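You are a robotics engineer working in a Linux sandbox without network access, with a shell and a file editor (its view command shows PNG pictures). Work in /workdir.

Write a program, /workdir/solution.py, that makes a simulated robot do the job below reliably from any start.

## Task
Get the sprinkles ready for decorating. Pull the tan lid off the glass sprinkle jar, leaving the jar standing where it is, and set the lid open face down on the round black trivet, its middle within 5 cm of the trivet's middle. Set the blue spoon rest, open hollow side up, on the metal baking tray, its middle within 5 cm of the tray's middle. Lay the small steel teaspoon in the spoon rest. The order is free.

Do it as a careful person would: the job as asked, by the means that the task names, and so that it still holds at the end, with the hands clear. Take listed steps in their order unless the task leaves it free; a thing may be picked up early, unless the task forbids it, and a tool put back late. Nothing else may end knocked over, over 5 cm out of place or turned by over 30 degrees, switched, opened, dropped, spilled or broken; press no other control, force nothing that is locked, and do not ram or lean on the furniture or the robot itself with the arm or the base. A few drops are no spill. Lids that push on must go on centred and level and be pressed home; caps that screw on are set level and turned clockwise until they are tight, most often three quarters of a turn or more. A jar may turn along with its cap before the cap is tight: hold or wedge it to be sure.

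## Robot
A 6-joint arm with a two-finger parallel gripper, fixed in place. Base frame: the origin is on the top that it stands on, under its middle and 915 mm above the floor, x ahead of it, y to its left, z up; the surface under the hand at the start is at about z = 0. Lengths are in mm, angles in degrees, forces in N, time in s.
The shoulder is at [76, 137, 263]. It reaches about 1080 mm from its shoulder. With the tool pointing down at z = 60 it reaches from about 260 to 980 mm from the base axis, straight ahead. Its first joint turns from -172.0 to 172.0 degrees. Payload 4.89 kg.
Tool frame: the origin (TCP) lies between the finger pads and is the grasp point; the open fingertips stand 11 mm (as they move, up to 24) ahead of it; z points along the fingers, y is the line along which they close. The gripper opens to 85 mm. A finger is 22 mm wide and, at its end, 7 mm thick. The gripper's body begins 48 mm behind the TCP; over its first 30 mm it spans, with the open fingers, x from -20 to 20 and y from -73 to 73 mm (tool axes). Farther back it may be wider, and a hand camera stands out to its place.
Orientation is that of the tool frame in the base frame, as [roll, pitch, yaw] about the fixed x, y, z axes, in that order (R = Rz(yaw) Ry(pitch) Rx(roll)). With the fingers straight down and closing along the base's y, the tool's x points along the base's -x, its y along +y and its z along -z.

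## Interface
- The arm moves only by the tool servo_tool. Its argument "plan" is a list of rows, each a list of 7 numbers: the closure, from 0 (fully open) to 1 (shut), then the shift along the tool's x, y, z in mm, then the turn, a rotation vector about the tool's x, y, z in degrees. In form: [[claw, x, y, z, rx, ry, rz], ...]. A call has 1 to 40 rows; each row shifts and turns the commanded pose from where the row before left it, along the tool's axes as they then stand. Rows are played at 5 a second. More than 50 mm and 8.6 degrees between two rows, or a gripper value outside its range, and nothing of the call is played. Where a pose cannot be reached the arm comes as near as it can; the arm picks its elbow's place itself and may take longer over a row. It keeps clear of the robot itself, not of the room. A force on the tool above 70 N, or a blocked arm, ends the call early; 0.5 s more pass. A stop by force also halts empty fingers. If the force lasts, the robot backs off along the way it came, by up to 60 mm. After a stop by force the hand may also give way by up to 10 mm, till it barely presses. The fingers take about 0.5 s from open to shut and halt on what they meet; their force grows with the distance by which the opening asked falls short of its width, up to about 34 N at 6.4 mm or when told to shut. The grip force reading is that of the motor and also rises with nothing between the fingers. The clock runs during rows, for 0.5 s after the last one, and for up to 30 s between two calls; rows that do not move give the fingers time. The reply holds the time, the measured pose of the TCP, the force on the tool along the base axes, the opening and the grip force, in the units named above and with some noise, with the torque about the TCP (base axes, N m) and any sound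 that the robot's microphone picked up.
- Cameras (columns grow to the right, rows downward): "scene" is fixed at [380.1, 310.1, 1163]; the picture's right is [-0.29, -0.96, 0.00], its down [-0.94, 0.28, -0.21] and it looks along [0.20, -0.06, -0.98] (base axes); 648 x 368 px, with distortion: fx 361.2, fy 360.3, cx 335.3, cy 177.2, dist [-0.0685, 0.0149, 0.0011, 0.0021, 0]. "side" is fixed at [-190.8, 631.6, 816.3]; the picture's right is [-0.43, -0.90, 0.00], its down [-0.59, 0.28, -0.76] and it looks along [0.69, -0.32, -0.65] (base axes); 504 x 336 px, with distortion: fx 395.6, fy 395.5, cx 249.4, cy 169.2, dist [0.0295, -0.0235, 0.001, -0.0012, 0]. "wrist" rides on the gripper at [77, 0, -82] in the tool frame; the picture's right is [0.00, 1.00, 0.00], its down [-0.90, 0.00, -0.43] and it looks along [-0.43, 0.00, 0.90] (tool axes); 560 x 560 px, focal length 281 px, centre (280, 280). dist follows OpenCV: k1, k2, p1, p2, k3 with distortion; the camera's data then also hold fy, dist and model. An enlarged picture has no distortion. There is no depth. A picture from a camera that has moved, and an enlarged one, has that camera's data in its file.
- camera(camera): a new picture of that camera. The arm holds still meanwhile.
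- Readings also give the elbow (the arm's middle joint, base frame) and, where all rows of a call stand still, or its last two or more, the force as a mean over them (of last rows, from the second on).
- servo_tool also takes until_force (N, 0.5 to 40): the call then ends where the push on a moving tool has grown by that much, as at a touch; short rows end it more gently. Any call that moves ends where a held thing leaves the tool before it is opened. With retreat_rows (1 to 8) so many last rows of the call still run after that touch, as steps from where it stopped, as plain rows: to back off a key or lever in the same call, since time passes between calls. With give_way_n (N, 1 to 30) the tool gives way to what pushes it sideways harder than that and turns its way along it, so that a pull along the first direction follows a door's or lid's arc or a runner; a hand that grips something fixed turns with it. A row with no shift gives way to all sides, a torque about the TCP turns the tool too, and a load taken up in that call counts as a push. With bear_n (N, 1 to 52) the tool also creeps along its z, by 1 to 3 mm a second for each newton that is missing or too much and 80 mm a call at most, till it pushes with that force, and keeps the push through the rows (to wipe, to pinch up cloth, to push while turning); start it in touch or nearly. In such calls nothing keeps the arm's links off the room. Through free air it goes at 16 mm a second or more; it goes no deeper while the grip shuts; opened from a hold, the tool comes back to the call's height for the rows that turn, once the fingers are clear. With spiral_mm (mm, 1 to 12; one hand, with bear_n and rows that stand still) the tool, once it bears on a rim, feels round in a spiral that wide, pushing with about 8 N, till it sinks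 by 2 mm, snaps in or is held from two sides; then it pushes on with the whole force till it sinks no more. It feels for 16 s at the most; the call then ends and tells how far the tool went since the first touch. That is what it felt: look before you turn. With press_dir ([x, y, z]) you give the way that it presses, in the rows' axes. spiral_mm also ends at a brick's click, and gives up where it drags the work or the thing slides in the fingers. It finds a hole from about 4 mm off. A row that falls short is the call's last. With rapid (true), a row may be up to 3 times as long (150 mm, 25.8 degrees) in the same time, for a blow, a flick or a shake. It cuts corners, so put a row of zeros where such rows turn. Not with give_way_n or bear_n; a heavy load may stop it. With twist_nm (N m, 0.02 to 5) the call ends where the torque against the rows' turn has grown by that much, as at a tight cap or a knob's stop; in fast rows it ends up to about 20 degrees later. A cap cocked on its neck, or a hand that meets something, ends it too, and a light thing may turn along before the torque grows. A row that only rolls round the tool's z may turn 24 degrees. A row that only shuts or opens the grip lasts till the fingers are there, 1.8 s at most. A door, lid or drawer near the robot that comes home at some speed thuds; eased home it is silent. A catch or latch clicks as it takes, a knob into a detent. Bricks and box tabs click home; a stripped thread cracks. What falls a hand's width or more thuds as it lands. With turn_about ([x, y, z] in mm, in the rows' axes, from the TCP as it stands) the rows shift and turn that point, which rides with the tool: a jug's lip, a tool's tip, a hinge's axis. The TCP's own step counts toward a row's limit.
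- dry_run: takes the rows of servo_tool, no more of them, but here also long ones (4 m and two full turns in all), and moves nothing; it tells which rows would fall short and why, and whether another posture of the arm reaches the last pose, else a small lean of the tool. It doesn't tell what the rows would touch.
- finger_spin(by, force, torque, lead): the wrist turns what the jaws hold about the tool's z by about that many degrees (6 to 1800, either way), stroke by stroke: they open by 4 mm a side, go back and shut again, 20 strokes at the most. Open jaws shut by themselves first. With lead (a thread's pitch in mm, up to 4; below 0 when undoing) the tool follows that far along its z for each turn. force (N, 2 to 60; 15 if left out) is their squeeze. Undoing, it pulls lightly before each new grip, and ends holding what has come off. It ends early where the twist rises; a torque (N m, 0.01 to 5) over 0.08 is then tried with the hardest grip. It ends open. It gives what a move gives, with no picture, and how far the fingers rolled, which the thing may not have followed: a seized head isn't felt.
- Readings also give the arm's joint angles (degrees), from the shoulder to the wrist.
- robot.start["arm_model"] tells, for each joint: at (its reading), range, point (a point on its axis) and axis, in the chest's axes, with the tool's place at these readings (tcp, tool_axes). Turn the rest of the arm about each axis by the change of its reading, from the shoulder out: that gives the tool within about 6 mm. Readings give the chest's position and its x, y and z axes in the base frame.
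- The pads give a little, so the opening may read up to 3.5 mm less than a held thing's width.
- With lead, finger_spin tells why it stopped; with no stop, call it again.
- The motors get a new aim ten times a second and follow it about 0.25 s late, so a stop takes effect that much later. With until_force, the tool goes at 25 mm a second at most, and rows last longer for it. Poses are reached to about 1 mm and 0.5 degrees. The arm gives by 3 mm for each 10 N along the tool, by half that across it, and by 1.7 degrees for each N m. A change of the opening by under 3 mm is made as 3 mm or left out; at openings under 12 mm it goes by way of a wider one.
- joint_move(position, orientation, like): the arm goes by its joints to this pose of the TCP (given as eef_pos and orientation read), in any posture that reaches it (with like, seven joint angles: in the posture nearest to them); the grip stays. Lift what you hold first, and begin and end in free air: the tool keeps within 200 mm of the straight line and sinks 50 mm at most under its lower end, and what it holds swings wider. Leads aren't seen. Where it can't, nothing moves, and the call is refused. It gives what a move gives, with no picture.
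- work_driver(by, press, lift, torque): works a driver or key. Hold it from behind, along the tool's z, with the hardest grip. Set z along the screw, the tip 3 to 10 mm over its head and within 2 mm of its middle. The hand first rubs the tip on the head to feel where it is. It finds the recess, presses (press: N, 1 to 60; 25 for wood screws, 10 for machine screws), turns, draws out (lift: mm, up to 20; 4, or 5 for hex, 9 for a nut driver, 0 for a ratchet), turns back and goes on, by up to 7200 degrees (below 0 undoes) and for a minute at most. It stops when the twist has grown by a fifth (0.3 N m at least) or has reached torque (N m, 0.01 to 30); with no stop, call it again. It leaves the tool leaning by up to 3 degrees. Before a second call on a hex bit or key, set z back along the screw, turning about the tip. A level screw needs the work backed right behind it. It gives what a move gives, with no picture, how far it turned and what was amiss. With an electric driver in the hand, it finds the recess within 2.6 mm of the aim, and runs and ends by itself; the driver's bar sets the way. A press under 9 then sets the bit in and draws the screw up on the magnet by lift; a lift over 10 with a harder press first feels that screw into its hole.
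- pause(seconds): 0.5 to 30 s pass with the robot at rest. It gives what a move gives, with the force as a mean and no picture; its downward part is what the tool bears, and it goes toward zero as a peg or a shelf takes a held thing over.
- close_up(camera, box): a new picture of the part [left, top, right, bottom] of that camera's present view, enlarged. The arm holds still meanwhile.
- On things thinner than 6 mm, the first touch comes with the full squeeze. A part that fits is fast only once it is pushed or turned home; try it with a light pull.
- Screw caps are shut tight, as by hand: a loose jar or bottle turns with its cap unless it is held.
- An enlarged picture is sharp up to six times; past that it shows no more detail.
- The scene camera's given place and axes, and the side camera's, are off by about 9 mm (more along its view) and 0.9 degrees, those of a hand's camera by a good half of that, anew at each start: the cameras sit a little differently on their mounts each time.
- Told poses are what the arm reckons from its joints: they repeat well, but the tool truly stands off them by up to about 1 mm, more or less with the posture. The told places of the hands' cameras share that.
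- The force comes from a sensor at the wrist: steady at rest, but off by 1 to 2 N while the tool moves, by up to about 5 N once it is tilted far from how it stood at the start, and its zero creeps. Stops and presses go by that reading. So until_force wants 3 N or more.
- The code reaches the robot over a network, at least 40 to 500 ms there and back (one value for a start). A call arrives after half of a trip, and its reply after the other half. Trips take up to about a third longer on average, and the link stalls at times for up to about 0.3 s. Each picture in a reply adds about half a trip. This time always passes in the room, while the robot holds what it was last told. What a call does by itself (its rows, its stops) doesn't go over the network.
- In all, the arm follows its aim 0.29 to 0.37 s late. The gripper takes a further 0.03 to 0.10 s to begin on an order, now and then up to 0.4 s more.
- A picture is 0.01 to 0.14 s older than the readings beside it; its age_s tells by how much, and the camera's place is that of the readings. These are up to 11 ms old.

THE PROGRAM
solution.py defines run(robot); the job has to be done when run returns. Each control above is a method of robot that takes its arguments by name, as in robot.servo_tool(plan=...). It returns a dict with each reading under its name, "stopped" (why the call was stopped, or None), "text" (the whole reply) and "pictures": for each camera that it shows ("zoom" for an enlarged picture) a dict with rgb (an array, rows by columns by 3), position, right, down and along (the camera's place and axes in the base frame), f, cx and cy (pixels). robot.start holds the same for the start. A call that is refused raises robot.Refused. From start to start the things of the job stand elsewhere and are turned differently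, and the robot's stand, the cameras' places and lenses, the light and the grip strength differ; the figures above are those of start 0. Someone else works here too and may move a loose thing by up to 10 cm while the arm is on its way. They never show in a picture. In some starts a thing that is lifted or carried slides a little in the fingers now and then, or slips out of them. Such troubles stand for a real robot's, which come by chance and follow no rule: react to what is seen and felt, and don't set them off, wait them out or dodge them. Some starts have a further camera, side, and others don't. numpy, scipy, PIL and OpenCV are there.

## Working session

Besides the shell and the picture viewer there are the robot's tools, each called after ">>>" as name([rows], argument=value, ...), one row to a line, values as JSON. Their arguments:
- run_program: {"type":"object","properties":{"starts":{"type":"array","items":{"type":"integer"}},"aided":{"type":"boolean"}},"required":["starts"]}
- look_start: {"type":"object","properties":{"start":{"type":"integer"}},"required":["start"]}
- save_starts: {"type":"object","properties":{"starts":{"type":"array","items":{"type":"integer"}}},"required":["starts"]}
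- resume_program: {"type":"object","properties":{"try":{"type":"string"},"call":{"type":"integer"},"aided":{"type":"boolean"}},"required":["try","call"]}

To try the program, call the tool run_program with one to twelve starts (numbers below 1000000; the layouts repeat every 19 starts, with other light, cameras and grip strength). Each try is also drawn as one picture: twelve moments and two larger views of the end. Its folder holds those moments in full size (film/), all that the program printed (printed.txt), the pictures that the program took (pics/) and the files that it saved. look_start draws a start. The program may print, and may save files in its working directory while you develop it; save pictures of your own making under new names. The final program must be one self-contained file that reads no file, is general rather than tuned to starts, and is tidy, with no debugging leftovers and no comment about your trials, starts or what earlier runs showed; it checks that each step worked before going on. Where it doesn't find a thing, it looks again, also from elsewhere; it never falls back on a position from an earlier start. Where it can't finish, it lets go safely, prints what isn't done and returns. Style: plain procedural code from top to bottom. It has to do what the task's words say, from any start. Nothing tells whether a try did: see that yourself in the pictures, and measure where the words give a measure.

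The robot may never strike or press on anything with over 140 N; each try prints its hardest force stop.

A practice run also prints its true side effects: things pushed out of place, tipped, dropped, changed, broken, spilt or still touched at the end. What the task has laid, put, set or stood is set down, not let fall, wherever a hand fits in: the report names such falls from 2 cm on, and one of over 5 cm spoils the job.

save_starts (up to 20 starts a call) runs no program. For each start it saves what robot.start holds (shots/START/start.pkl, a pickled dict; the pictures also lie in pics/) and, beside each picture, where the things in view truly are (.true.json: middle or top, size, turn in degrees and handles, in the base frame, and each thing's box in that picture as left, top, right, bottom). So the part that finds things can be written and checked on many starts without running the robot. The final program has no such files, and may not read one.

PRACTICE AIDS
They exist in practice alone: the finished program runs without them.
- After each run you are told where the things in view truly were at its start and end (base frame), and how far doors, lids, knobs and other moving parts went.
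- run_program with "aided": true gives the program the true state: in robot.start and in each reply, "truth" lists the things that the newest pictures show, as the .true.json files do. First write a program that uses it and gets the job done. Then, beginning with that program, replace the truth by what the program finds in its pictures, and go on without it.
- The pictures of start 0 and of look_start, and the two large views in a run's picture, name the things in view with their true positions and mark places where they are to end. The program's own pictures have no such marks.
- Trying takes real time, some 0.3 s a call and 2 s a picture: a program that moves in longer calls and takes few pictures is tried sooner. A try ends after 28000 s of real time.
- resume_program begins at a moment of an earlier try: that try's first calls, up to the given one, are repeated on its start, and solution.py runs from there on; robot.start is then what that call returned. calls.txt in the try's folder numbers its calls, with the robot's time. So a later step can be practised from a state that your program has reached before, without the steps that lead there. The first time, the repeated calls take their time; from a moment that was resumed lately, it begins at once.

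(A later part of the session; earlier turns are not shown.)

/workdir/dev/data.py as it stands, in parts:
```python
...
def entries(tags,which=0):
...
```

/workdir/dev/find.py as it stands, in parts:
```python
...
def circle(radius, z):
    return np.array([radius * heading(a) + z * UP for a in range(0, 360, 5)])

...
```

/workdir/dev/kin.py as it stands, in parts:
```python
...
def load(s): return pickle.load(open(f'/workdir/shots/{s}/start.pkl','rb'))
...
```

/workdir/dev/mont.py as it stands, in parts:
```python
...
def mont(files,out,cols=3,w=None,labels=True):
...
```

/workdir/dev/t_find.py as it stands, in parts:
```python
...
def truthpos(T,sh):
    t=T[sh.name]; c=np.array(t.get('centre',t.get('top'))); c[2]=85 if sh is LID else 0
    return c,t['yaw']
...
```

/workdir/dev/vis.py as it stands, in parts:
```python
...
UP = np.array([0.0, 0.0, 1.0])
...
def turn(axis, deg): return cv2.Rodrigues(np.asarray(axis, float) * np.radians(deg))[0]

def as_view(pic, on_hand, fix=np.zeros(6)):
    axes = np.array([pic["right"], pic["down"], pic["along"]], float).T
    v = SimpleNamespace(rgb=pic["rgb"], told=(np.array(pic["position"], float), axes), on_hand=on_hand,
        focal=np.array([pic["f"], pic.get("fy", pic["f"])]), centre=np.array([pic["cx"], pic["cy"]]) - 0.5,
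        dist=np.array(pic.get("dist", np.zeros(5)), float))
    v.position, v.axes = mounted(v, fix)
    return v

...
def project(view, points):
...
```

```bash
cd /workdir; ls; ls dev; cat dev/motion.py; cat dev/vis.py
```

```text
dev
pics
runs
shots
solution.py
start0
base.py
data.py
find.py
fix.pkl
kin.py
logs.py
mont.py
motion.py
t_cal.py
t_find.py
t_shape.py
vis.py
import numpy as np, cv2, pickle
from types import SimpleNamespace
from scipy.spatial.transform import Rotation
UP = np.array([0.0, 0.0, 1.0])
arm = SimpleNamespace(robot=None, now=None, claw=0.0)

def heading(deg): return np.array([np.cos(np.radians(deg)), np.sin(np.radians(deg)), 0.0])
def turn(axis, deg): return cv2.Rodrigues(np.asarray(axis, float) * np.radians(deg))[0]
def facing(yaw, lean=0.0): return turn(UP, yaw) @ turn([0, 1, 0], 180 - lean)
def turn_between(a, b): return Rotation.from_matrix(a.T @ b).as_rotvec(degrees=True)
def tool_pose():
    return np.array(arm.now["eef_pos"], float), Rotation.from_euler("xyz", arm.now["orientation"], degrees=True).as_matrix()

def forward(joints):
    model = arm.robot.start["arm_model"]
    rot, shift = np.array(arm.robot.start["chest axes"]).T, np.array(arm.robot.start["chest position"])
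    axes, points = [], []
    for axis, point, angle in zip(model["axis"], np.array(model["point"]), joints - np.array(model["at"])):
        axes.append(rot @ axis); points.append(rot @ point + shift)
        step = turn(axis, angle)
        shift, rot = shift + rot @ (point - step @ point), rot @ step
    return rot @ model["tcp"] + shift, rot @ np.array(model["tool_axes"]).T, np.array(axes), np.array(points)

def inverse(pos, rot):
    az = np.degrees(np.arctan2(pos[1], pos[0] - 60)) - 15
    yaw = np.degrees(np.arctan2(-rot[1, 0], -rot[0, 0]))
    joints = np.array([az, 15, 0, 100, 115, 90, (az - yaw + 180) % 360 - 180], float)
    for _ in range(25):
        at, axes_now, axes, points = forward(joints)
        miss = np.r_[pos - at, 300 * cv2.Rodrigues(rot @ axes_now.T)[0].ravel()]
        if np.linalg.norm(miss) < 1:
            joints[6] = (joints[6] + 180) % 360 - 180
            return joints
        jac = np.hstack([np.cross(axes, at - points), 300 * axes]).T
        step = np.degrees(np.linalg.solve(jac.T @ jac + 25 * np.eye(7), jac.T @ miss))
        joints += step * min(1, 25 / np.abs(step).max())
    return None

def strain(pos, rot):
    q = inverse(pos, rot)
    if q is None: return np.inf
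    lo, hi = np.array(arm.robot.start["arm_model"]["range"]).T
    room = np.minimum(q - lo, hi - q); room[2] = 99; room[3] = min(hi[3] - q[3], (q[3] - 15) / 2)
    if room.min() < 3: return np.inf
    return float(np.sum(np.maximum(0, 15 - room) ** 2)) / 30 + abs(q[6] - arm.now["joint angles"][6]) / 90

def follow(poses, step=45.0, **options):
    pos, rot = tool_pose()
    rows = []
    for to_pos, to_rot in poses:
        spin = turn_between(rot, to_rot)
        n = int(max(1, np.ceil(np.linalg.norm(to_pos - pos) / step), np.ceil(np.linalg.norm(spin) / 8)))
        for i in range(n):
            rows.append([arm.claw, *(rot @ turn(spin, i / n)).T @ (to_pos - pos) / n, *spin / n])
        pos, rot = to_pos, to_rot
    for i in range(0, len(rows), 40):
        arm.now = arm.robot.servo_tool(plan=np.array(rows[i:i + 40]).tolist(), **options)
        if arm.now["stopped"]: print(arm.now["stopped"]); return False
    return True

def swing(pos, rot):
    a, b = np.array(arm.now["joint angles"]), inverse(pos, rot)
    fine = [forward(a + (b - a) * t)[:2] for t in np.linspace(0, 1, 121)]
    poses, last = [], fine[0]
    for i, (p, r) in enumerate(fine[1:-1]):
        if np.linalg.norm(p - last[0]) > 38 or np.linalg.norm(turn_between(last[1], r)) > 6.3:
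            poses.append((p, r)); last = (p, r)
    ok = follow(poses + [(pos, rot)], step=49)
    e = np.linalg.norm(tool_pose()[0] - pos)
    if e > 6: print("miss", e, pos, arm.now["joint angles"], b)
    return ok

def view_pose(target, distance, yaw, lean):
    rot = facing(yaw, lean)
    sight = rot @ heading(0) * -np.sin(np.radians(12)) + rot[:, 2] * np.cos(np.radians(12))
    return target - distance * sight - rot @ [77, 0, -82], rot

def best_view(target, distance, yaws=None, leans=(0, -12, 12, 25), low=150):
    az = np.degrees(np.arctan2(target[1], target[0]))
    c = [(y, l) for l in leans for y in (yaws if yaws is not None else az + np.arange(-150, 151, 30))]
    ps = [view_pose(target, distance, *v) for v in c]
    cost = [strain(*p) + abs(v[1] + 6) / 15 + (np.inf if p[0][2] < low else 0) for p, v in zip(ps, c)]
    return ps[int(np.argmin(cost))] if np.isfinite(min(cost)) else None
import numpy as np, cv2
from types import SimpleNamespace
from scipy.optimize import least_squares, minimize
UP = np.array([0.0, 0.0, 1.0])
def heading(deg): return np.array([np.cos(np.radians(deg)), np.sin(np.radians(deg)), 0.0])
def turn(axis, deg): return cv2.Rodrigues(np.asarray(axis, float) * np.radians(deg))[0]

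def as_view(pic, on_hand, fix=np.zeros(6)):
    axes = np.array([pic["right"], pic["down"], pic["along"]], float).T
    v = SimpleNamespace(rgb=pic["rgb"], told=(np.array(pic["position"], float), axes), on_hand=on_hand,
        focal=np.array([pic["f"], pic.get("fy", pic["f"])]), centre=np.array([pic["cx"], pic["cy"]]) - 0.5,
        dist=np.array(pic.get("dist", np.zeros(5)), float))
    v.position, v.axes = mounted(v, fix)
    return v

def mounted(view, fix):
    position, axes = view.told
    return position + axes @ fix[:3], axes @ turn(fix[3:], 1)

def project(view, points):
    cam = (points - view.position) @ view.axes
    depth = np.maximum(cam[..., 2], 1e-3)
    x, y = cam[..., 0] / depth, cam[..., 1] / depth
    seen = (np.abs(x) < 1.6) & (np.abs(y) < 1.6)
    if view.on_hand: seen &= y < 0.19
    k1, k2, p1, p2, k3 = view.dist
    if view.dist.any():
        r2 = np.minimum(x * x + y * y, 6)
        gain = 1 + r2 * (k1 + r2 * (k2 + r2 * k3))
        x, y = x * gain + 2 * p1 * x * y + p2 * (r2 + 2 * x * x), y * gain + p1 * (r2 + 2 * y * y) + 2 * p2 * x * y
    pixels = np.stack([x, y], -1) * view.focal + view.centre
    seen &= ((pixels > 2) & (pixels < np.array(view.rgb.shape[1::-1]) - 3)).all(-1)
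    return pixels, seen

def plan_view(view, image, middle, half, cell):
    ticks = np.arange(-half, half + cell / 2, cell)
    grid = np.stack([*np.meshgrid(ticks, ticks), np.zeros((len(ticks),) * 2)], -1) + middle
    pixels, seen = project(view, grid)
    return cv2.remap(image, pixels.astype(np.float32), None, cv2.INTER_LINEAR, borderMode=cv2.BORDER_REPLICATE), seen, grid

def grey(rgb): return cv2.cvtColor(rgb, cv2.COLOR_RGB2GRAY)

def calibrate(views, middle):
    marks = []
    for view in views:
        flat, seen, grid = plan_view(view, grey(view.rgb), middle, 420, 1.2)
        keys, codes = cv2.SIFT_create(2500, contrastThreshold=0.02).detectAndCompute(flat, cv2.erode(seen.astype(np.uint8), np.ones((13, 13))))
        marks.append((np.array([[*k.pt, 0] for k in keys]) * 1.2 + grid[0, 0], codes))
    pairs = []
    for i in range(len(views)):
        for j in range(i):
            near = np.linalg.norm(marks[i][0][:, None] - marks[j][0], axis=2) < 45
            found = cv2.BFMatcher().knnMatch(marks[i][1], marks[j][1], 2, mask=near.astype(np.uint8))
            good = np.array([(m[0].queryIdx, m[0].trainIdx) for m in found if len(m) == 2 and m[0].distance < 0.65 * m[1].distance], int).reshape(-1, 2)
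            pairs.append([(views[k], (marks[k][0][index] - views[k].position) @ views[k].axes) for k, index in zip((i, j), good.T)])

    def on_counter(view, rays, fix):
        position, axes = mounted(view, fix)
        rays = rays @ axes.T
        return position[:2] - rays[:, :2] * position[2] / rays[:, 2:]

    def gaps(fix):
        return np.concatenate([(on_counter(*a, fix) - on_counter(*b, fix)).ravel() for a, b in pairs] + [fix * [.2, .2, .2, 2, 2, 2]])

    fix = np.zeros(6)
    for scale in (6, 2, 0.7):
        fix = least_squares(gaps, fix, loss="cauchy", f_scale=scale, x_scale=[5, 5, 5, .5, .5, .5]).x
    e = np.abs(gaps(fix))[:-6].reshape(-1, 2).max(1)
    return fix, [len(a[1]) for a, b in pairs], int((e < 1.5).sum()), np.median(e)
```

```bash
cd /workdir; cat dev/find.py; cat dev/t_find.py; cat dev/data.py; cat dev/logs.py; cat dev/kin.py; cat dev/mont.py
```

```text
from vis import *
from scipy.ndimage import map_coordinates

def lightness(rgb):
    return np.log(rgb.astype(np.float32).mean(2) + 25)

def darkness(rgb):
    return -np.minimum(lightness(rgb), np.log(np.percentile(rgb, 75) + 25, dtype=np.float32))

def blueness(rgb):
    r, g, b = cv2.split(rgb.astype(np.float32))
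    return np.clip((b - np.maximum(r, 0.85 * g)) / (b + 25), 0.08, 0.45)

def tanness(rgb):
    r, g, b = cv2.split(rgb.astype(np.float32))
    return np.clip((np.minimum(r, g) - b) / (r + 25), 0.04, 0.3)

def pinkness(rgb):
    r, g, b = cv2.split(rgb.astype(np.float32))
    return (r - g - np.abs(g - b)) / (r + 25)

def mirrored(profile):
    side = np.array(profile, float)
    return np.vstack([side * [1, -1, 1], side[::-1]])

def circle(radius, z):
    return np.array([radius * heading(a) + z * UP for a in range(0, 360, 5)])

def outline(name, corners, channel, order, edge, cell, turns, wall=0.0, enough=0.5):
    loop = np.vstack([corners, corners[:1]])
    way = np.r_[0, np.cumsum(np.linalg.norm(np.diff(loop, axis=0), axis=1))]
    points = np.stack([np.interp(np.linspace(0, way[-1], 240, endpoint=False), way, c) for c in loop.T], 1)
    along = np.roll(points, -1, 0) - np.roll(points, 1, 0)
    along /= np.linalg.norm(along, axis=1, keepdims=True)
    return SimpleNamespace(name=name, points=points, along=along, inward=np.cross(UP, along), channel=channel, order=order,
                           edge=edge, cell=cell, turns=turns, wall=wall, enough=enough, reach=np.linalg.norm(points[:, :2], axis=1).max())

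LID = outline("lid", circle(35, 25), tanness, 1, 0.02, 2.5, [0], wall=14)
TRIVET = outline("trivet", circle(90, 18), darkness, 1, 0.06, 4, [0], wall=6)
BOWL = outline("wafer bowl", circle(74, 67), lightness, 2, 0.03, 3, [0])
TRAY = outline("baking sheet", mirrored([(-194, 0, 18), (-194, 116, 18), (-189, 129, 18), (-176, 134, 18), (176, 134, 18), (189, 129, 18), (194, 116, 18), (194, 0, 18)]), lightness, 2, 0.04, 4, range(0, 180, 3))
REST = outline("spoon rest", mirrored([(-109, 3, 11), (-105, 11, 11), (-100, 18, 11), (-90, 22.7, 11), (-75, 23.5, 11), (-15, 23.6, 15), (-8, 26, 15), (0, 31, 16), (10, 37.5, 17), (20, 42, 18), (35, 45.8, 20), (50, 47, 21), (65, 46, 22), (80, 42, 22), (95, 32, 22), (104, 21, 22), (109, 8, 22)]), blueness, 1, 0.025, 4, range(0, 360, 6))
SPOON = outline("teaspoon", mirrored([(-69.5, 1, 7), (-67, 3.7, 7), (-62, 4.3, 7), (18, 1.8, 9), (23, 3, 9), (27, 8, 9), (34, 12.3, 9), (42, 14.2, 9), (50, 14, 9), (58, 12, 9), (65, 8.3, 9), (69.5, 3, 9)]), lightness, 2, 0.025, 1.3, range(0, 360, 3))

def edge_field(image, shape, blur):
    smooth = cv2.GaussianBlur(image, (0, 0), blur)
    slope = (cv2.Scharr(smooth, -1, 1, 0) + 1j * cv2.Scharr(smooth, -1, 0, 1)) / 32
    size = np.abs(slope) + 1e-6
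    field = (slope / size) ** shape.order * size ** 2 / (size ** 2 + shape.edge ** 2)
    return np.dstack([field.real, field.imag]).astype(np.float32)

def agreement(view, field, shape, pos, yaw, roll=0.0):
    rot = turn(UP, yaw) @ turn([1, 0, 0], roll)
    points = shape.points @ rot.T + pos
    points[:, 2] -= shape.wall * (np.sum((shape.inward @ rot.T) * (points - view.position), 1) > 0)
    (pixels, ahead), (seen, _) = project(view, np.array([points, points + shape.along @ rot.T]))
    way = (ahead - pixels) @ [1, 1j]
    normal = (-1j * way / (np.abs(way) + 1e-9)) ** shape.order
    found = cv2.remap(field, pixels[None].astype(np.float32), None, cv2.INTER_LINEAR)[0]
    return (found[:, 0] * normal.real + found[:, 1] * normal.imag) * seen, seen

def quality(marks, seen):
    parts = np.sort([m[s].mean() for m, s in zip(np.split(marks, 12), np.split(seen, 12)) if s.sum() > 9] or [0])
    return float(parts[:(len(parts) + 1) // 2].mean() + parts.mean()) / 2 * min(1, seen.mean() / 0.7)

def refine(view, field, shape, pos, yaw):
    spin = 50 / shape.reach * (len(shape.turns) > 1)
    def cost(d):
        return -agreement(view, field, shape, pos + [d[0], d[1], 0], yaw + spin * d[2])[0].mean()
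    d = minimize(cost, np.zeros(3), method="Nelder-Mead", options=dict(initial_simplex=np.vstack([np.zeros(3), np.eye(3) * shape.cell]), xatol=0.1, fatol=1e-3, maxfev=120)).x
    pos, yaw = pos + [d[0], d[1], 0], yaw + spin * d[2]
    return SimpleNamespace(pos=pos, yaw=yaw, score=quality(*agreement(view, field, shape, pos, yaw)))

def search(view, shape, middle, half, count=6):
    image = shape.channel(view.rgb)
    top = shape.points[:, 2].mean() * UP
    scale = shape.cell * view.focal[0] / np.linalg.norm(middle - view.position)
    flat, seen, grid = plan_view(view, cv2.GaussianBlur(image, (0, 0), max(0.3, 0.4 * scale)), middle + top, half + shape.reach, shape.cell)
    rows, cols = np.nonzero(seen)
    if not len(rows): return []
    crop = np.s_[rows.min():rows.max() + 1, cols.min():cols.max() + 1]
    field, grid = (edge_field(flat, shape, 0.8) * seen[..., None])[crop], grid[crop]
    size = int(shape.reach / shape.cell) + 2
    field = cv2.copyMakeBorder(field, size, size, size, size, cv2.BORDER_CONSTANT)
    best, best_yaw = np.full(grid.shape[:2], -np.inf, np.float32), np.zeros(grid.shape[:2])
    for yaw in shape.turns:
        rot = turn(UP, yaw)
        x, y = np.rint((shape.points @ rot.T)[:, :2] / shape.cell).astype(int).T + size
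        normal = (shape.inward @ rot.T @ [1, 1j, 0]) ** shape.order
        stencil = np.zeros((2 * size + 1, 2 * size + 1, 2), np.float32)
        np.add.at(stencil, (y, x), np.stack([normal.real, normal.imag], 1))
        match = cv2.matchTemplate(field, stencil, cv2.TM_CCORR)
        best_yaw[match > best] = yaw
        best = np.maximum(best, match)
    best[np.linalg.norm(grid - top - middle, axis=2) > half] = -np.inf
    fine = edge_field(image, shape, 0.8)
    finds = []
    for _ in range(count):
        at = np.unravel_index(np.argmax(best), best.shape)
        if not best[at] > 30: break
        finds.append(refine(view, fine, shape, grid[at] - top, best_yaw[at]))
        best[np.linalg.norm(grid - grid[at], axis=2) < 0.3 * shape.reach] = -np.inf
    return sorted(finds, key=lambda f: -f.score)
from data import *; from find import *
cv2.setNumThreads(1)
def truthpos(T,sh):
    t=T[sh.name]; c=np.array(t.get('centre',t.get('top'))); c[2]=85 if sh is LID else 0
    return c,t['yaw']
def rep(s,tag,fs,c,yaw,sh,tol):
    ok=[f for f in fs if np.linalg.norm(f.pos-c)<tol]; bad=[f for f in fs if np.linalg.norm(f.pos-c)>=max(tol,40)]
    per=180 if sh is TRAY else 360
    return (ok[0].score if ok else 0, bad[0].score if bad else 0, np.linalg.norm(ok[0].pos-c) if ok else 99, abs((ok[0].yaw-yaw+per/2)%per-per/2) if ok and len(sh.turns)>1 else 0)
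if __name__=='__main__':
  for sh,tags in [(LID,['lid0']),(LID,['lid1']),(SPOON,['spoon0']),(SPOON,['spoon1']),(TRAY,['tray']),(REST,['rest0']),(REST,['rest1']),(TRIVET,['trivet'])]:
    R=[];t0=time.time()
    for s,e,fix,T in entries(tags):
        v=as_view(e['pic'],True,fix);c,yaw=truthpos(T,sh)
        R.append(rep(s,e['tag'],search(v,sh,c+[20,10,0],150),c,yaw,sh,15))
    R=np.array(R);print(sh.name,tags,round(time.time()-t0,1))
    print('  ok ',(R[:,0]*100).astype(int),'bad',(R[:,1]*100).astype(int));print('  err',R[:,2],'yaw',R[:,3].max().round(1))
import sys,time; sys.path.insert(0,'/workdir/dev')
from logs import *
np.set_printoptions(precision=1,suppress=True,linewidth=200)
F=pickle.load(open('/workdir/dev/fix.pkl','rb'))
def entries(tags,which=0):
    for d in sorted(F):
        L=loadlog(d); T={}
        for e in L:
            for t in e['truth']:
                if 'centre' in t or t['name']=='baking sheet': T[t['name']]=t
        for e in L:
            if any(e['tag'].startswith(t) for t in tags):
                yield d[-2:],e,(F[d][which] if e['cam']=='wrist' else np.zeros(6)),T
import pickle,cv2,glob,numpy as np
def loadlog(d):
    L=pickle.load(open(glob.glob(d+'/**/log.pkl',recursive=True)[0],'rb'))
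    for e in L: e['pic']['rgb']=cv2.imdecode(e['pic']['rgb'],1)
    return L
def tr(e,n):
    for t in e['truth']:
        if t['name']==n and ('centre' in t or n=='baking sheet'): return t
import numpy as np, pickle, json
from scipy.spatial.transform import Rotation as Rot
def load(s): return pickle.load(open(f'/workdir/shots/{s}/start.pkl','rb'))
def things(s):
    T={}
    for c in ['scene','wrist','side']:
        try: t=json.load(open(f'/workdir/shots/{s}/pics/000_{c}.true.json'))
        except: continue
        for x in t['things']: T.setdefault(x['name'],x)
    return {k:(np.array(v.get('centre',v.get('top'))),v.get('yaw')) for k,v in T.items()}
def down(yaw, lean=0.0):
    return (Rot.from_euler("z", yaw, degrees=True) * Rot.from_euler("y", 180 - lean, degrees=True)).as_matrix()
def fk(m,q):
    R=np.eye(3);t=np.zeros(3);ax=[];pt=[]
    for a,p,d in zip(m['axis'],m['point'],np.radians(np.array(q)-m['at'])):
        a=np.array(a);p=np.array(p)
        ax.append(R@a);pt.append(R@p+t)
        Q=cv2.Rodrigues(a*d)[0]
        t=t+R@(p-Q@p);R=R@Q
    return R@m['tcp']+t+[0,0,263.1],R@np.array(m['tool_axes']).T,np.array(ax),np.array(pt)+[0,0,263.1]
import cv2
def ik(m,p,R,q):
    q=np.array(q,float)
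    for i in range(60):
        p0,R0,ax,pt=fk(m,q)
        e=np.r_[p-p0,300*Rot.from_matrix(R@R0.T).as_rotvec()]
        if np.linalg.norm(e)<0.5: return q
        J=np.hstack([np.cross(ax,p0-pt),300*ax]).T
        d=np.degrees(np.linalg.solve(J.T@J+25*np.eye(7),J.T@e))
        q+=d*min(1,20/np.abs(d).max())
    return None
import sys,cv2,numpy as np
def mont(files,out,cols=3,w=None,labels=True):
    ims=[cv2.imread(f) if isinstance(f,str) else f for f in files]
    if w: ims=[cv2.resize(i,(w,int(i.shape[0]*w/i.shape[1])),interpolation=cv2.INTER_AREA) for i in ims]
    H=max(i.shape[0] for i in ims);W=max(i.shape[1] for i in ims)
    rows=(len(ims)+cols-1)//cols
    o=np.zeros((rows*H,cols*W,3),np.uint8)
    for k,i in enumerate(ims):
        y,x=k//cols*H,k%cols*W
        o[y:y+i.shape[0],x:x+i.shape[1]]=i
        if labels and isinstance(files[k],str):
            p=files[k].split('/'); t=(p[-3][-14:] if len(p)>2 else '')+' '+p[-1][:-4]
            cv2.putText(o,t,(x+3,y+14),0,0.45,(0,255,255),1)
    cv2.imwrite(out,o)
if __name__=='__main__':
    mont(sys.argv[4:],sys.argv[1],int(sys.argv[2]),int(sys.argv[3]) or None)
```

```bash
cd /workdir; cat solution.py | tail -120; ls runs; ls runs/011* | head -30; cat dev/base.py
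```

```text
from types import SimpleNamespace
from scipy.spatial.transform import Rotation
UP = np.array([0.0, 0.0, 1.0])
arm = SimpleNamespace(robot=None, now=None, claw=0.0)

def heading(deg): return np.array([np.cos(np.radians(deg)), np.sin(np.radians(deg)), 0.0])
def turn(axis, deg): return cv2.Rodrigues(np.asarray(axis, float) * np.radians(deg))[0]
def facing(yaw, lean=0.0): return turn(UP, yaw) @ turn([0, 1, 0], 180 - lean)
def turn_between(a, b): return Rotation.from_matrix(a.T @ b).as_rotvec(degrees=True)
def tool_pose():
    return np.array(arm.now["eef_pos"], float), Rotation.from_euler("xyz", arm.now["orientation"], degrees=True).as_matrix()

def forward(joints):
    model = arm.robot.start["arm_model"]
    rot, shift = np.array(arm.robot.start["chest axes"]).T, np.array(arm.robot.start["chest position"])
    axes, points = [], []
    for axis, point, angle in zip(model["axis"], np.array(model["point"]), joints - np.array(model["at"])):
        axes.append(rot @ axis); points.append(rot @ point + shift)
        step = turn(axis, angle)
        shift, rot = shift + rot @ (point - step @ point), rot @ step
    return rot @ model["tcp"] + shift, rot @ np.array(model["tool_axes"]).T, np.array(axes), np.array(points)

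def inverse(pos, rot):
    az = np.degrees(np.arctan2(pos[1], pos[0] - 60)) - 15
    yaw = np.degrees(np.arctan2(-rot[1, 0], -rot[0, 0]))
    joints = np.array([az, 15, 0, 100, 115, 90, (az - yaw + 180) % 360 - 180], float)
    for _ in range(25):
        at, axes_now, axes, points = forward(joints)
        miss = np.r_[pos - at, 300 * cv2.Rodrigues(rot @ axes_now.T)[0].ravel()]
        if np.linalg.norm(miss) < 1:
            joints[6] = (joints[6] + 180) % 360 - 180
            return joints
        jac = np.hstack([np.cross(axes, at - points), 300 * axes]).T
        step = np.degrees(np.linalg.solve(jac.T @ jac + 25 * np.eye(7), jac.T @ miss))
        joints += step * min(1, 25 / np.abs(step).max())
    return None

def strain(pos, rot):
    q = inverse(pos, rot)
    if q is None: return np.inf
    lo, hi = np.array(arm.robot.start["arm_model"]["range"]).T
    room = np.minimum(q - lo, hi - q); room[2] = 99; room[3] = min(hi[3] - q[3], (q[3] - 15) / 2)
    if room.min() < 3: return np.inf
    return float(np.sum(np.maximum(0, 15 - room) ** 2)) / 30 + abs(q[6] - arm.now["joint angles"][6]) / 90

def follow(poses, step=45.0, **options):
    pos, rot = tool_pose()
    rows = []
    for to_pos, to_rot in poses:
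        spin = turn_between(rot, to_rot)
        n = int(max(1, np.ceil(np.linalg.norm(to_pos - pos) / step), np.ceil(np.linalg.norm(spin) / 8)))
        for i in range(n):
            rows.append([arm.claw, *(rot @ turn(spin, i / n)).T @ (to_pos - pos) / n, *spin / n])
        pos, rot = to_pos, to_rot
    for i in range(0, len(rows), 40):
        arm.now = arm.robot.servo_tool(plan=np.array(rows[i:i + 40]).tolist(), **options)
        if arm.now["stopped"]: print(arm.now["stopped"]); return False
    return True

def swing(pos, rot):
    a, b = np.array(arm.now["joint angles"]), inverse(pos, rot)
    fine = [forward(a + (b - a) * t)[:2] for t in np.linspace(0, 1, 121)]
    poses, last = [], fine[0]
    for i, (p, r) in enumerate(fine[1:-1]):
        if np.linalg.norm(p - last[0]) > 38 or np.linalg.norm(turn_between(last[1], r)) > 6.3:
            poses.append((p, r)); last = (p, r)
    ok = follow(poses + [(pos, rot)], step=49)
    e = np.linalg.norm(tool_pose()[0] - pos)
    if e > 6: print("miss", e, pos, arm.now["joint angles"], b)
    return ok

def view_pose(target, distance, yaw, lean):
    rot = facing(yaw, lean)
    sight = rot @ heading(0) * -np.sin(np.radians(12)) + rot[:, 2] * np.cos(np.radians(12))
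    return target - distance * sight - rot @ [77, 0, -82], rot

def best_view(target, distance, yaws=None, leans=(0, -12, 12, 25), low=150):
    az = np.degrees(np.arctan2(target[1], target[0]))
    c = [(y, l) for l in leans for y in (yaws if yaws is not None else az + np.arange(-150, 151, 30))]
    ps = [view_pose(target, distance, *v) for v in c]
    cost = [strain(*p) + abs(v[1] + 6) / 15 + (np.inf if p[0][2] < low else 0) for p, v in zip(ps, c)]
    return ps[int(np.argmin(cost))] if np.isfinite(min(cost)) else None

LOG = []
def snap(tag, cam="wrist", box=None):
    r = arm.robot.camera(camera=cam) if box is None else arm.robot.close_up(camera=cam, box=box)
    p = dict(r["pictures"][cam if box is None else "zoom"])
    p["rgb"] = cv2.imencode(".png", p["rgb"])[1]
    LOG.append(dict(tag=tag, cam=cam, pic=p, truth=r["truth"], pose=tool_pose(), width=arm.now["gripper_width"]))
    for t in r["truth"]:
        if "centre" in t or t["name"] == "baking sheet": T[t["name"]] = t
T = {}
def at(n): return np.array(T[n].get("centre", T[n].get("top")))
def look(tag, target, d, **kw):
    v = best_view(target, d, **kw)
    if v is None: print("no view", tag); return
    swing(*v); snap(tag)
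def run(robot):
    arm.robot, arm.now = robot, robot.start
    for t in robot.start["truth"]: T[t["name"]] = t
    c = at("lid"); az = np.degrees(np.arctan2(c[1], c[0]))
    P = 540 * heading(az)
    look("cal0", P, 400, yaws=[az - 65], leans=[0])
    look("cal1", P, 400, yaws=[az + 65], leans=[0])
    look("cal2", P, 300, yaws=[az], leans=[-20])
    look("lid0", at("lid"), 260, low=180)
    look("lid1", at("lid"), 180, leans=[-20], low=160)
    look("spoon0", at("teaspoon"), 300)
    look("spoon1", at("teaspoon"), 230, low=135)
    look("tray", at("baking sheet"), 420)
    look("rest0", at("spoon rest"), 300)
    look("rest1", at("spoon rest"), 250, yaws=[T["spoon rest"]["yaw"] + 90, T["spoon rest"]["yaw"] - 90], leans=[20, 30], low=90)
    look("rest2", at("spoon rest"), 250, yaws=[T["spoon rest"]["yaw"], T["spoon rest"]["yaw"] + 180], leans=[0, 20], low=90)
    look("trivet", at("trivet"), 300, leans=[-20, -10, 0])
    snap("scene", "scene")
    for i in range(3):
        for j in range(3):
            x, y = [0, 196, 392][i], [0, 111, 222][j]
            snap(f"tile{i}{j}", "scene", [x, y, x + 256, y + 146])
    pickle.dump(LOG, open("log.pkl", "wb"))
002_start0
003_start0
003_start1
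003_start4
004_start0
004_start1
004_start4
005_start0
005_start1
006_start0
006_start1
007_start0
007_start1
007_start4
007_start7
008_start0
008_start13
009_start13
010_start20
010_start24
010_start36
011_start19
011_start21
011_start23
011_start25
011_start26
011_start28
011_start32
011_start33
011_start37
runs/011_start19:
calls.txt
film
film.png
log.pkl
pics
printed.txt
solution.py

runs/011_start21:
calls.txt
film
film.png
log.pkl
pics
printed.txt
solution.py

runs/011_start23:
calls.txt
film
film.png
log.pkl
pics
printed.txt
solution.py

runs/011_start25:
calls.txt
film
import numpy as np, cv2, pickle
from scipy.spatial.transform import Rotation as Rot

def pose_of(r):
    return np.array(r["eef_pos"], float), Rot.from_euler("xyz", r["orientation"], degrees=True).as_matrix()

def down(yaw, lean=0.0):
    """yaw: direction that the camera looks to (tool -x). lean>0: fingers point that way"""
    return (Rot.from_euler("z", yaw, degrees=True) * Rot.from_euler("y", 180 - lean, degrees=True)).as_matrix()

class S: v = False
def rows_to(p0, R0, p1, R1, claw, step=45, turn=8):
    rv = Rot.from_matrix(R0.T @ R1).as_rotvec(degrees=True)
    n = int(max(1, np.ceil(np.linalg.norm(p1 - p0) / step), np.ceil(np.linalg.norm(rv) / turn)))
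    rows = []
    for i in range(n):
        Ri = R0 @ Rot.from_rotvec(rv * i / n, degrees=True).as_matrix()
        rows.append([claw] + list(Ri.T @ (p1 - p0) / n) + list(rv / n))
    return [[float(v) for v in r] for r in rows]

def go(robot, p, R, claw=None, step=45, turn=8, **kw):
    if claw is not None: S.claw = claw
    p0, R0 = pose_of(S.r)
    rows = rows_to(p0, R0, np.array(p, float), R, S.claw, step, turn)
    for i in range(0, len(rows), 40):
        S.r = robot.servo_tool(plan=rows[i:i + 40], **kw)
        if S.r["stopped"]: break
    p1, R1 = pose_of(S.r)
    if S.v: print("go", np.round(p, 1), "err", np.round(p1 - p, 1), "F", S.r["force"], "w", S.r["gripper_width"], S.r["grasp_force"], S.r["stopped"], "t", S.r["time_s"])
    return S.r

def grip(robot, claw, n=1):
    S.claw = claw
    S.r = robot.servo_tool(plan=[[claw, 0, 0, 0, 0, 0, 0]] * n)
    print("grip", claw, S.r["eef_pos"], "F", S.r["force"], "w", S.r["gripper_width"], S.r["grasp_force"], S.r["stopped"])
    return S.r

def truth(r, name):
    for t in r["truth"] if isinstance(r["truth"], list) else r["truth"]["things"]:
        if t["name"] == name: return t

def zoom(robot, cam, p, mm):
    c = robot.start["pictures"][cam]
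    d = np.array(p, float) - c["position"]
    z = d @ c["along"]
    u = c["cx"] + c["f"] * (d @ c["right"]) / z; v = c["cy"] + c["f"] * (d @ c["down"]) / z
    h = c["f"] * mm / z
    try:
        return robot.close_up(camera=cam, box=[int(u - h), int(v - h * .66), int(u + h), int(v + h * .66)])
    except robot.Refused as e:
        print("refused", e)

def wrap(a): return (a + 180) % 360 - 180
def near_yaw(y, az):
    y = az + wrap(y - az)
    if y - az > 90: y -= 180
    if y - az < -90: y += 180
    return y
def show(robot, *names):
    r = robot.camera(camera="scene")
    for n in names: print("   T", truth(r, n))
    return r

def rep(tag, r=None):
    r = r or S.r
    l, j = truth(r, "lid"), truth(r, "sprinkle jar")
    print(tag, "t", r["time_s"], r["eef_pos"], r["orientation"], "F", r["force"], "M", r["wrist_torque"], "w", r["gripper_width"], r["stopped"],
          "| lid", l and (l["centre"], l["yaw"], l["tilt"]), "jar", j and (j["centre"], j["yaw"], j["tilt"]), [k + str(r[k]) for k in r if "sound" in k or "hear" in k])
def sv(robot, tag, plan, **kw):
    S.r = robot.servo_tool(plan=[[float(v) for v in row] for row in plan], **kw); rep(tag); return S.r

def rep(tag, r=None):
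    r = r or S.r
    l, j = truth(r, "lid"), truth(r, "sprinkle jar")
    p, R = pose_of(r)
    print(tag, "z", p[2], "rl", round(wrap(r["orientation"][0] - 180), 1), "F", np.round(R.T @ r["force"], 1), "M", np.round(R.T @ r["wrist_torque"], 2), r["stopped"] or "",
          "L", l and (l["centre"][2], l["tilt"]), "J", j and ([int(v) for v in j["centre"]], j["tilt"]), r.get("heard", ""))
def u(a): return np.array([np.cos(np.radians(a)), np.sin(np.radians(a)), 0])
Z = np.array([0, 0, 1.])
def st(tag):
    t, r = truth(S.r, "teaspoon"), truth(S.r, "spoon rest")
    d = np.array(t["centre"]) - r["centre"]
    print(tag, "z", S.r["eef_pos"][2], "Fz", S.r["force"][2], "w", S.r["gripper_width"], "spoon", round(d @ u(r["yaw"])), round(d @ u(r["yaw"] + 90)), t["centre"][2], t["tilt"], t["foot_top_z"], "rest", r["centre"], r["tilt"], S.r.get("heard", ""))
```

```bash
cd /workdir; python3 dev/mont.py /tmp/m.png 3 640 $(for s in 0 1 2 4 5 7 15 16 17; do echo shots/$s/pics/000_scene.png; done); cat shots/1/pics/000_scene.true.json | head -c 3500; python3 -c "
import pickle
s=pickle.load(open('shots/1/start.pkl','rb'))
print({k:v for k,v in s.items() if k!='pictures'})
"
```

```text
{"time_s": 0.0, "things": [{"name": "sprinkle jar", "centre": [720.0, 57.0, 47.0], "size": [70.0, 70.0, 94.0], "yaw": -87.0, "tilt": 0, "foot_top_z": [0.0, 94.0], "box": [284, 245, 295, 264]}, {"name": "lid", "centre": [720.0, 57.0, 97.0], "size": [70.0, 70.0, 25.0], "yaw": -87.0, "tilt": 0, "foot_top_z": [84.0, 110.0], "box": [270, 245, 292, 267]}, {"name": "trivet", "top": [129.0, 234.0, 18.0], "size": [122.0, 122.0], "yaw": 102.0}, {"name": "spoon rest", "centre": [330.0, -287.0, 14.0], "size": [218.0, 95.0, 28.0], "yaw": 101.0, "tilt": 0, "foot_top_z": [0.0, 28.0], "box": [253, 107, 303, 139]}, {"name":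 "baking sheet", "top": [440.0, -11.0, 4.0], "size": [355.0, 235.0], "yaw": 135.0}, {"name": "teaspoon", "centre": [759.0, 128.0, 7.0], "size": [140.0, 29.0, 14.0], "yaw": -45.0, "tilt": 0, "foot_top_z": [0.0, 14.0], "handles": [[745.0, 142.0, 7.0]], "box": [276, 271, 314, 281]}, {"name": "baking tray", "centre": [440.0, -11.0, 9.0], "size": [390.0, 270.0, 18.0], "yaw": 135.0, "tilt": 0, "foot_top_z": [0.0, 18.0], "box": [262, 143, 372, 225]}]}{'stopped': None, 'text': 'time_s: 0.0\neef_pos: [509.2, -240.9, 309.4]\norientation: [180.0, 0.0, -180.0]\nforce: [0.0, 0.0, 0.0]\nwrist_torque: [0.0, 0.0, 0.0]\ngripper_width: 85.2\ngrasp_force: 0.0\njoint angles: [-43.4, 3.2, 0.0, 107.0, 110.3, 90.0, -43.5]\nelbow: [82.0, -11.1, 687.0]\nchest position: [0.1, 0.0, 263.2]\nchest axes: [[1.0, 0.0, 0.0], [0.0, 1.0, 0.0], [0.0, 0.0, 1.0]]', 'time_s': 0.0, 'eef_pos': [509.2, -240.9, 309.4], 'orientation': [180.0, 0.0, -180.0], 'force': [0.0, 0.0, 0.0], 'wrist_torque': [0.0, 0.0, 0.0], 'gripper_width': 85.2, 'grasp_force': 0.0, 'joint angles': [-43.4, 3.2, 0.0, 107.0, 110.3, 90.0, -43.5], 'elbow': [82.0, -11.1, 687.0], 'chest position': [0.1, 0.0, 263.2], 'chest axes': [[1.0, 0.0, 0.0], [0.0, 1.0, 0.0], [0.0, 0.0, 1.0]], 'arm_model': {'at': [-43.44, 3.24, 0.0, 107.04, 110.3, 90.0, -43.46], 'range': [[-170.0, 170.0], [-95.0, 112.0], [0.0, 0.0], [2.0, 164.0], [-66.0, 273.0], [-170.0, 170.0], [-175.0, 175.0]], 'point': [[60.0, 0.0, 0.0], [154.9, 100.2, 0.0], [154.9, 100.2, 0.0], [82.3, -11.4, 424.4], [349.2, -264.3, 288.5], [436.6, -172.1, 288.5], [509.2, -240.9, 188.5]], 'axis': [[0.0, 0.0, 1.0], [0.6876, 0.7261, 0.0], [0.0, 0.0, 0.0], [0.6876, 0.7261, 0.0], [-0.6876, -0.7261, 0.0], [-0.7261, 0.6876, -0.0003], [0.0003, -0.0001, -1.0]], 'slides': [False, False, False, False, False, False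, False], 'tcp': [509.2, -240.9, 46.5], 'tool_axes': [[-1.0, -0.0002, -0.0003], [-0.0002, 1.0, -0.0001], [0.0003, -0.0001, -1.0]]}}
```

View /tmp/m.png

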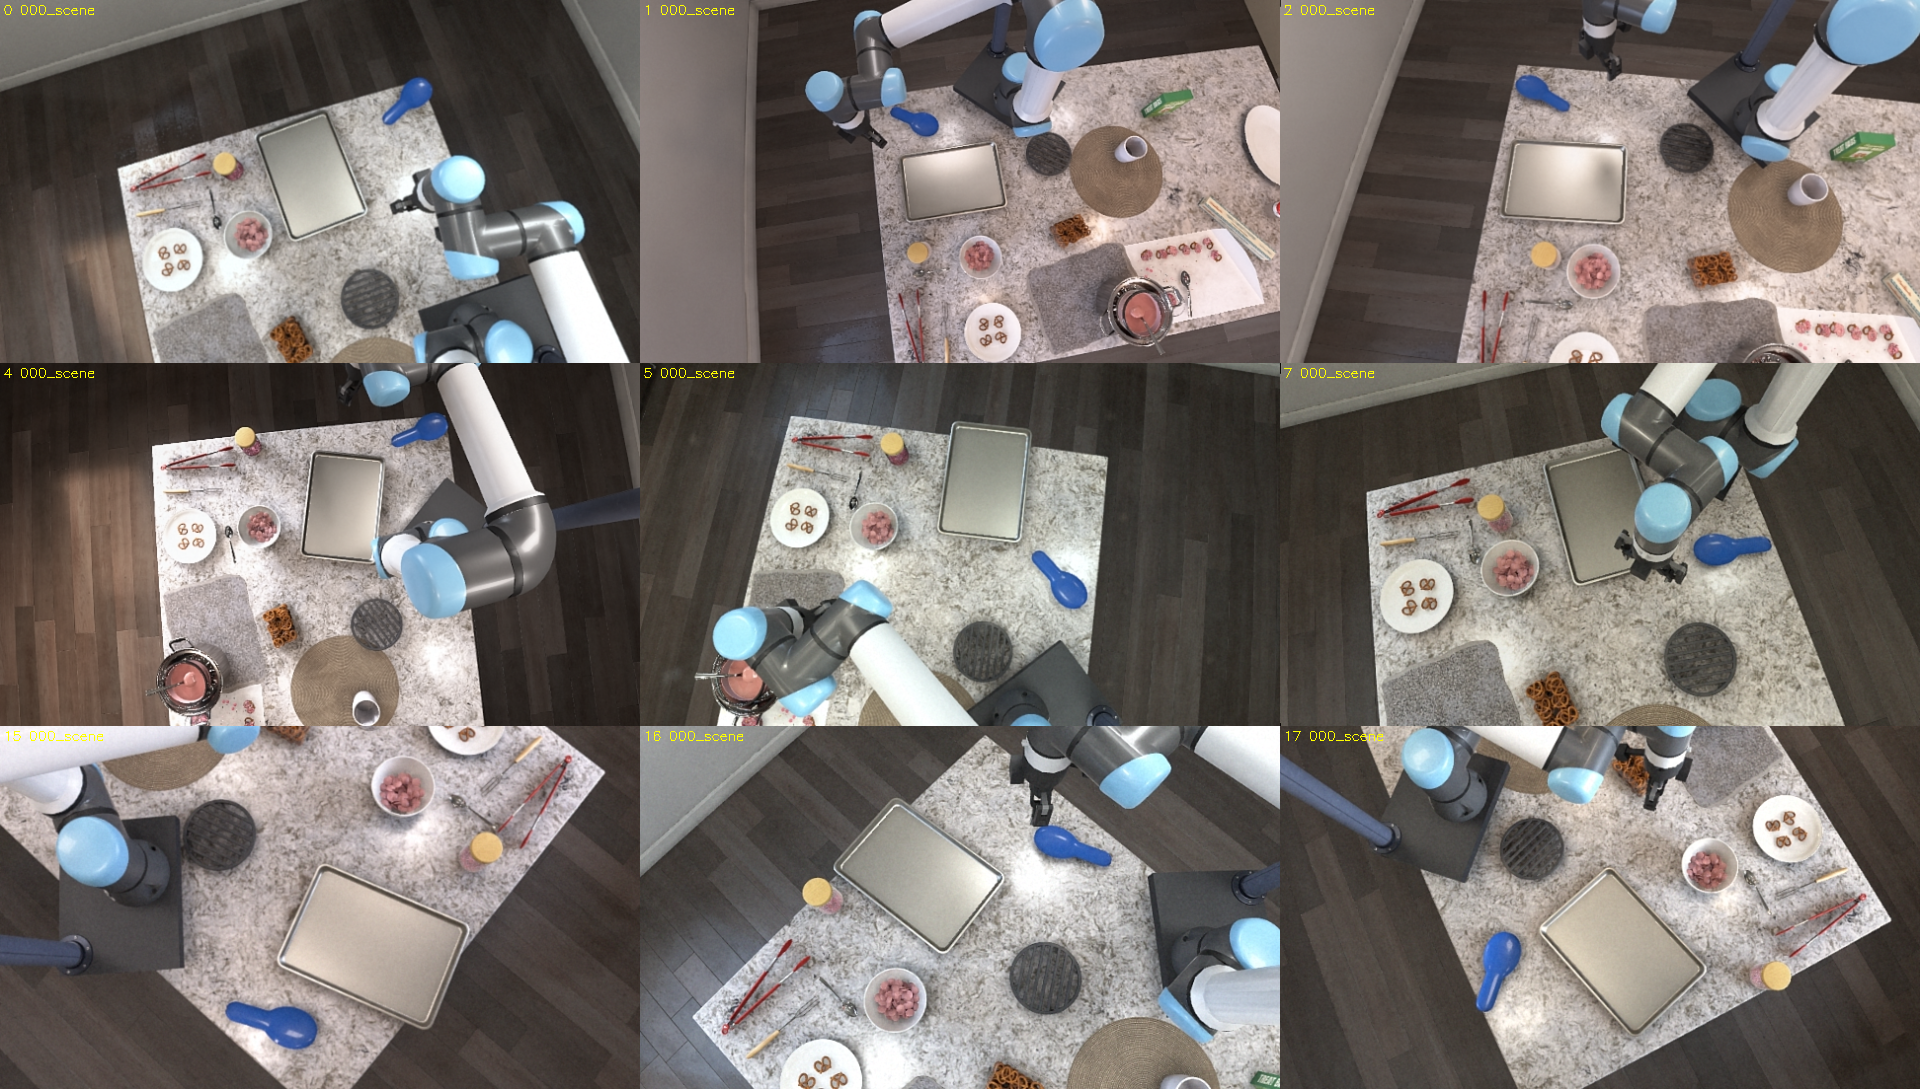

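```bash
cd /workdir/dev; cat > t_tray.py <<'E'
from t_find import *
from mont import mont
ims=[]
for s,e,fix,T in entries(['tray']):
    v=as_view(e['pic'],True,fix);c,yaw=truthpos(T,TRAY)
    ticks=np.arange(-230,230,0.75); ty=np.arange(-170,170,0.75)
    g=np.stack([*np.meshgrid(ticks,ty),np.full((len(ty),len(ticks)),18)],-1)@turn(UP,yaw).T+c
    px,seen=project(v,g)
    im=cv2.remap(v.rgb,px.astype(np.float32),None,cv2.INTER_LINEAR)[...,::-1].copy(); im[~seen]//=2
    for p in TRAY.points[::3]: cv2.circle(im,(int((p[0]+230)/.75),int((p[1]+170)/.75)),1,(0,0,255),-1)
    cv2.putText(im,s,(5,20),0,0.7,(0,255,255),2)
    ims.append(im)
mont(ims,'/tmp/m.png',3)
E
python3 t_tray.py
```

```text
(no output)
```

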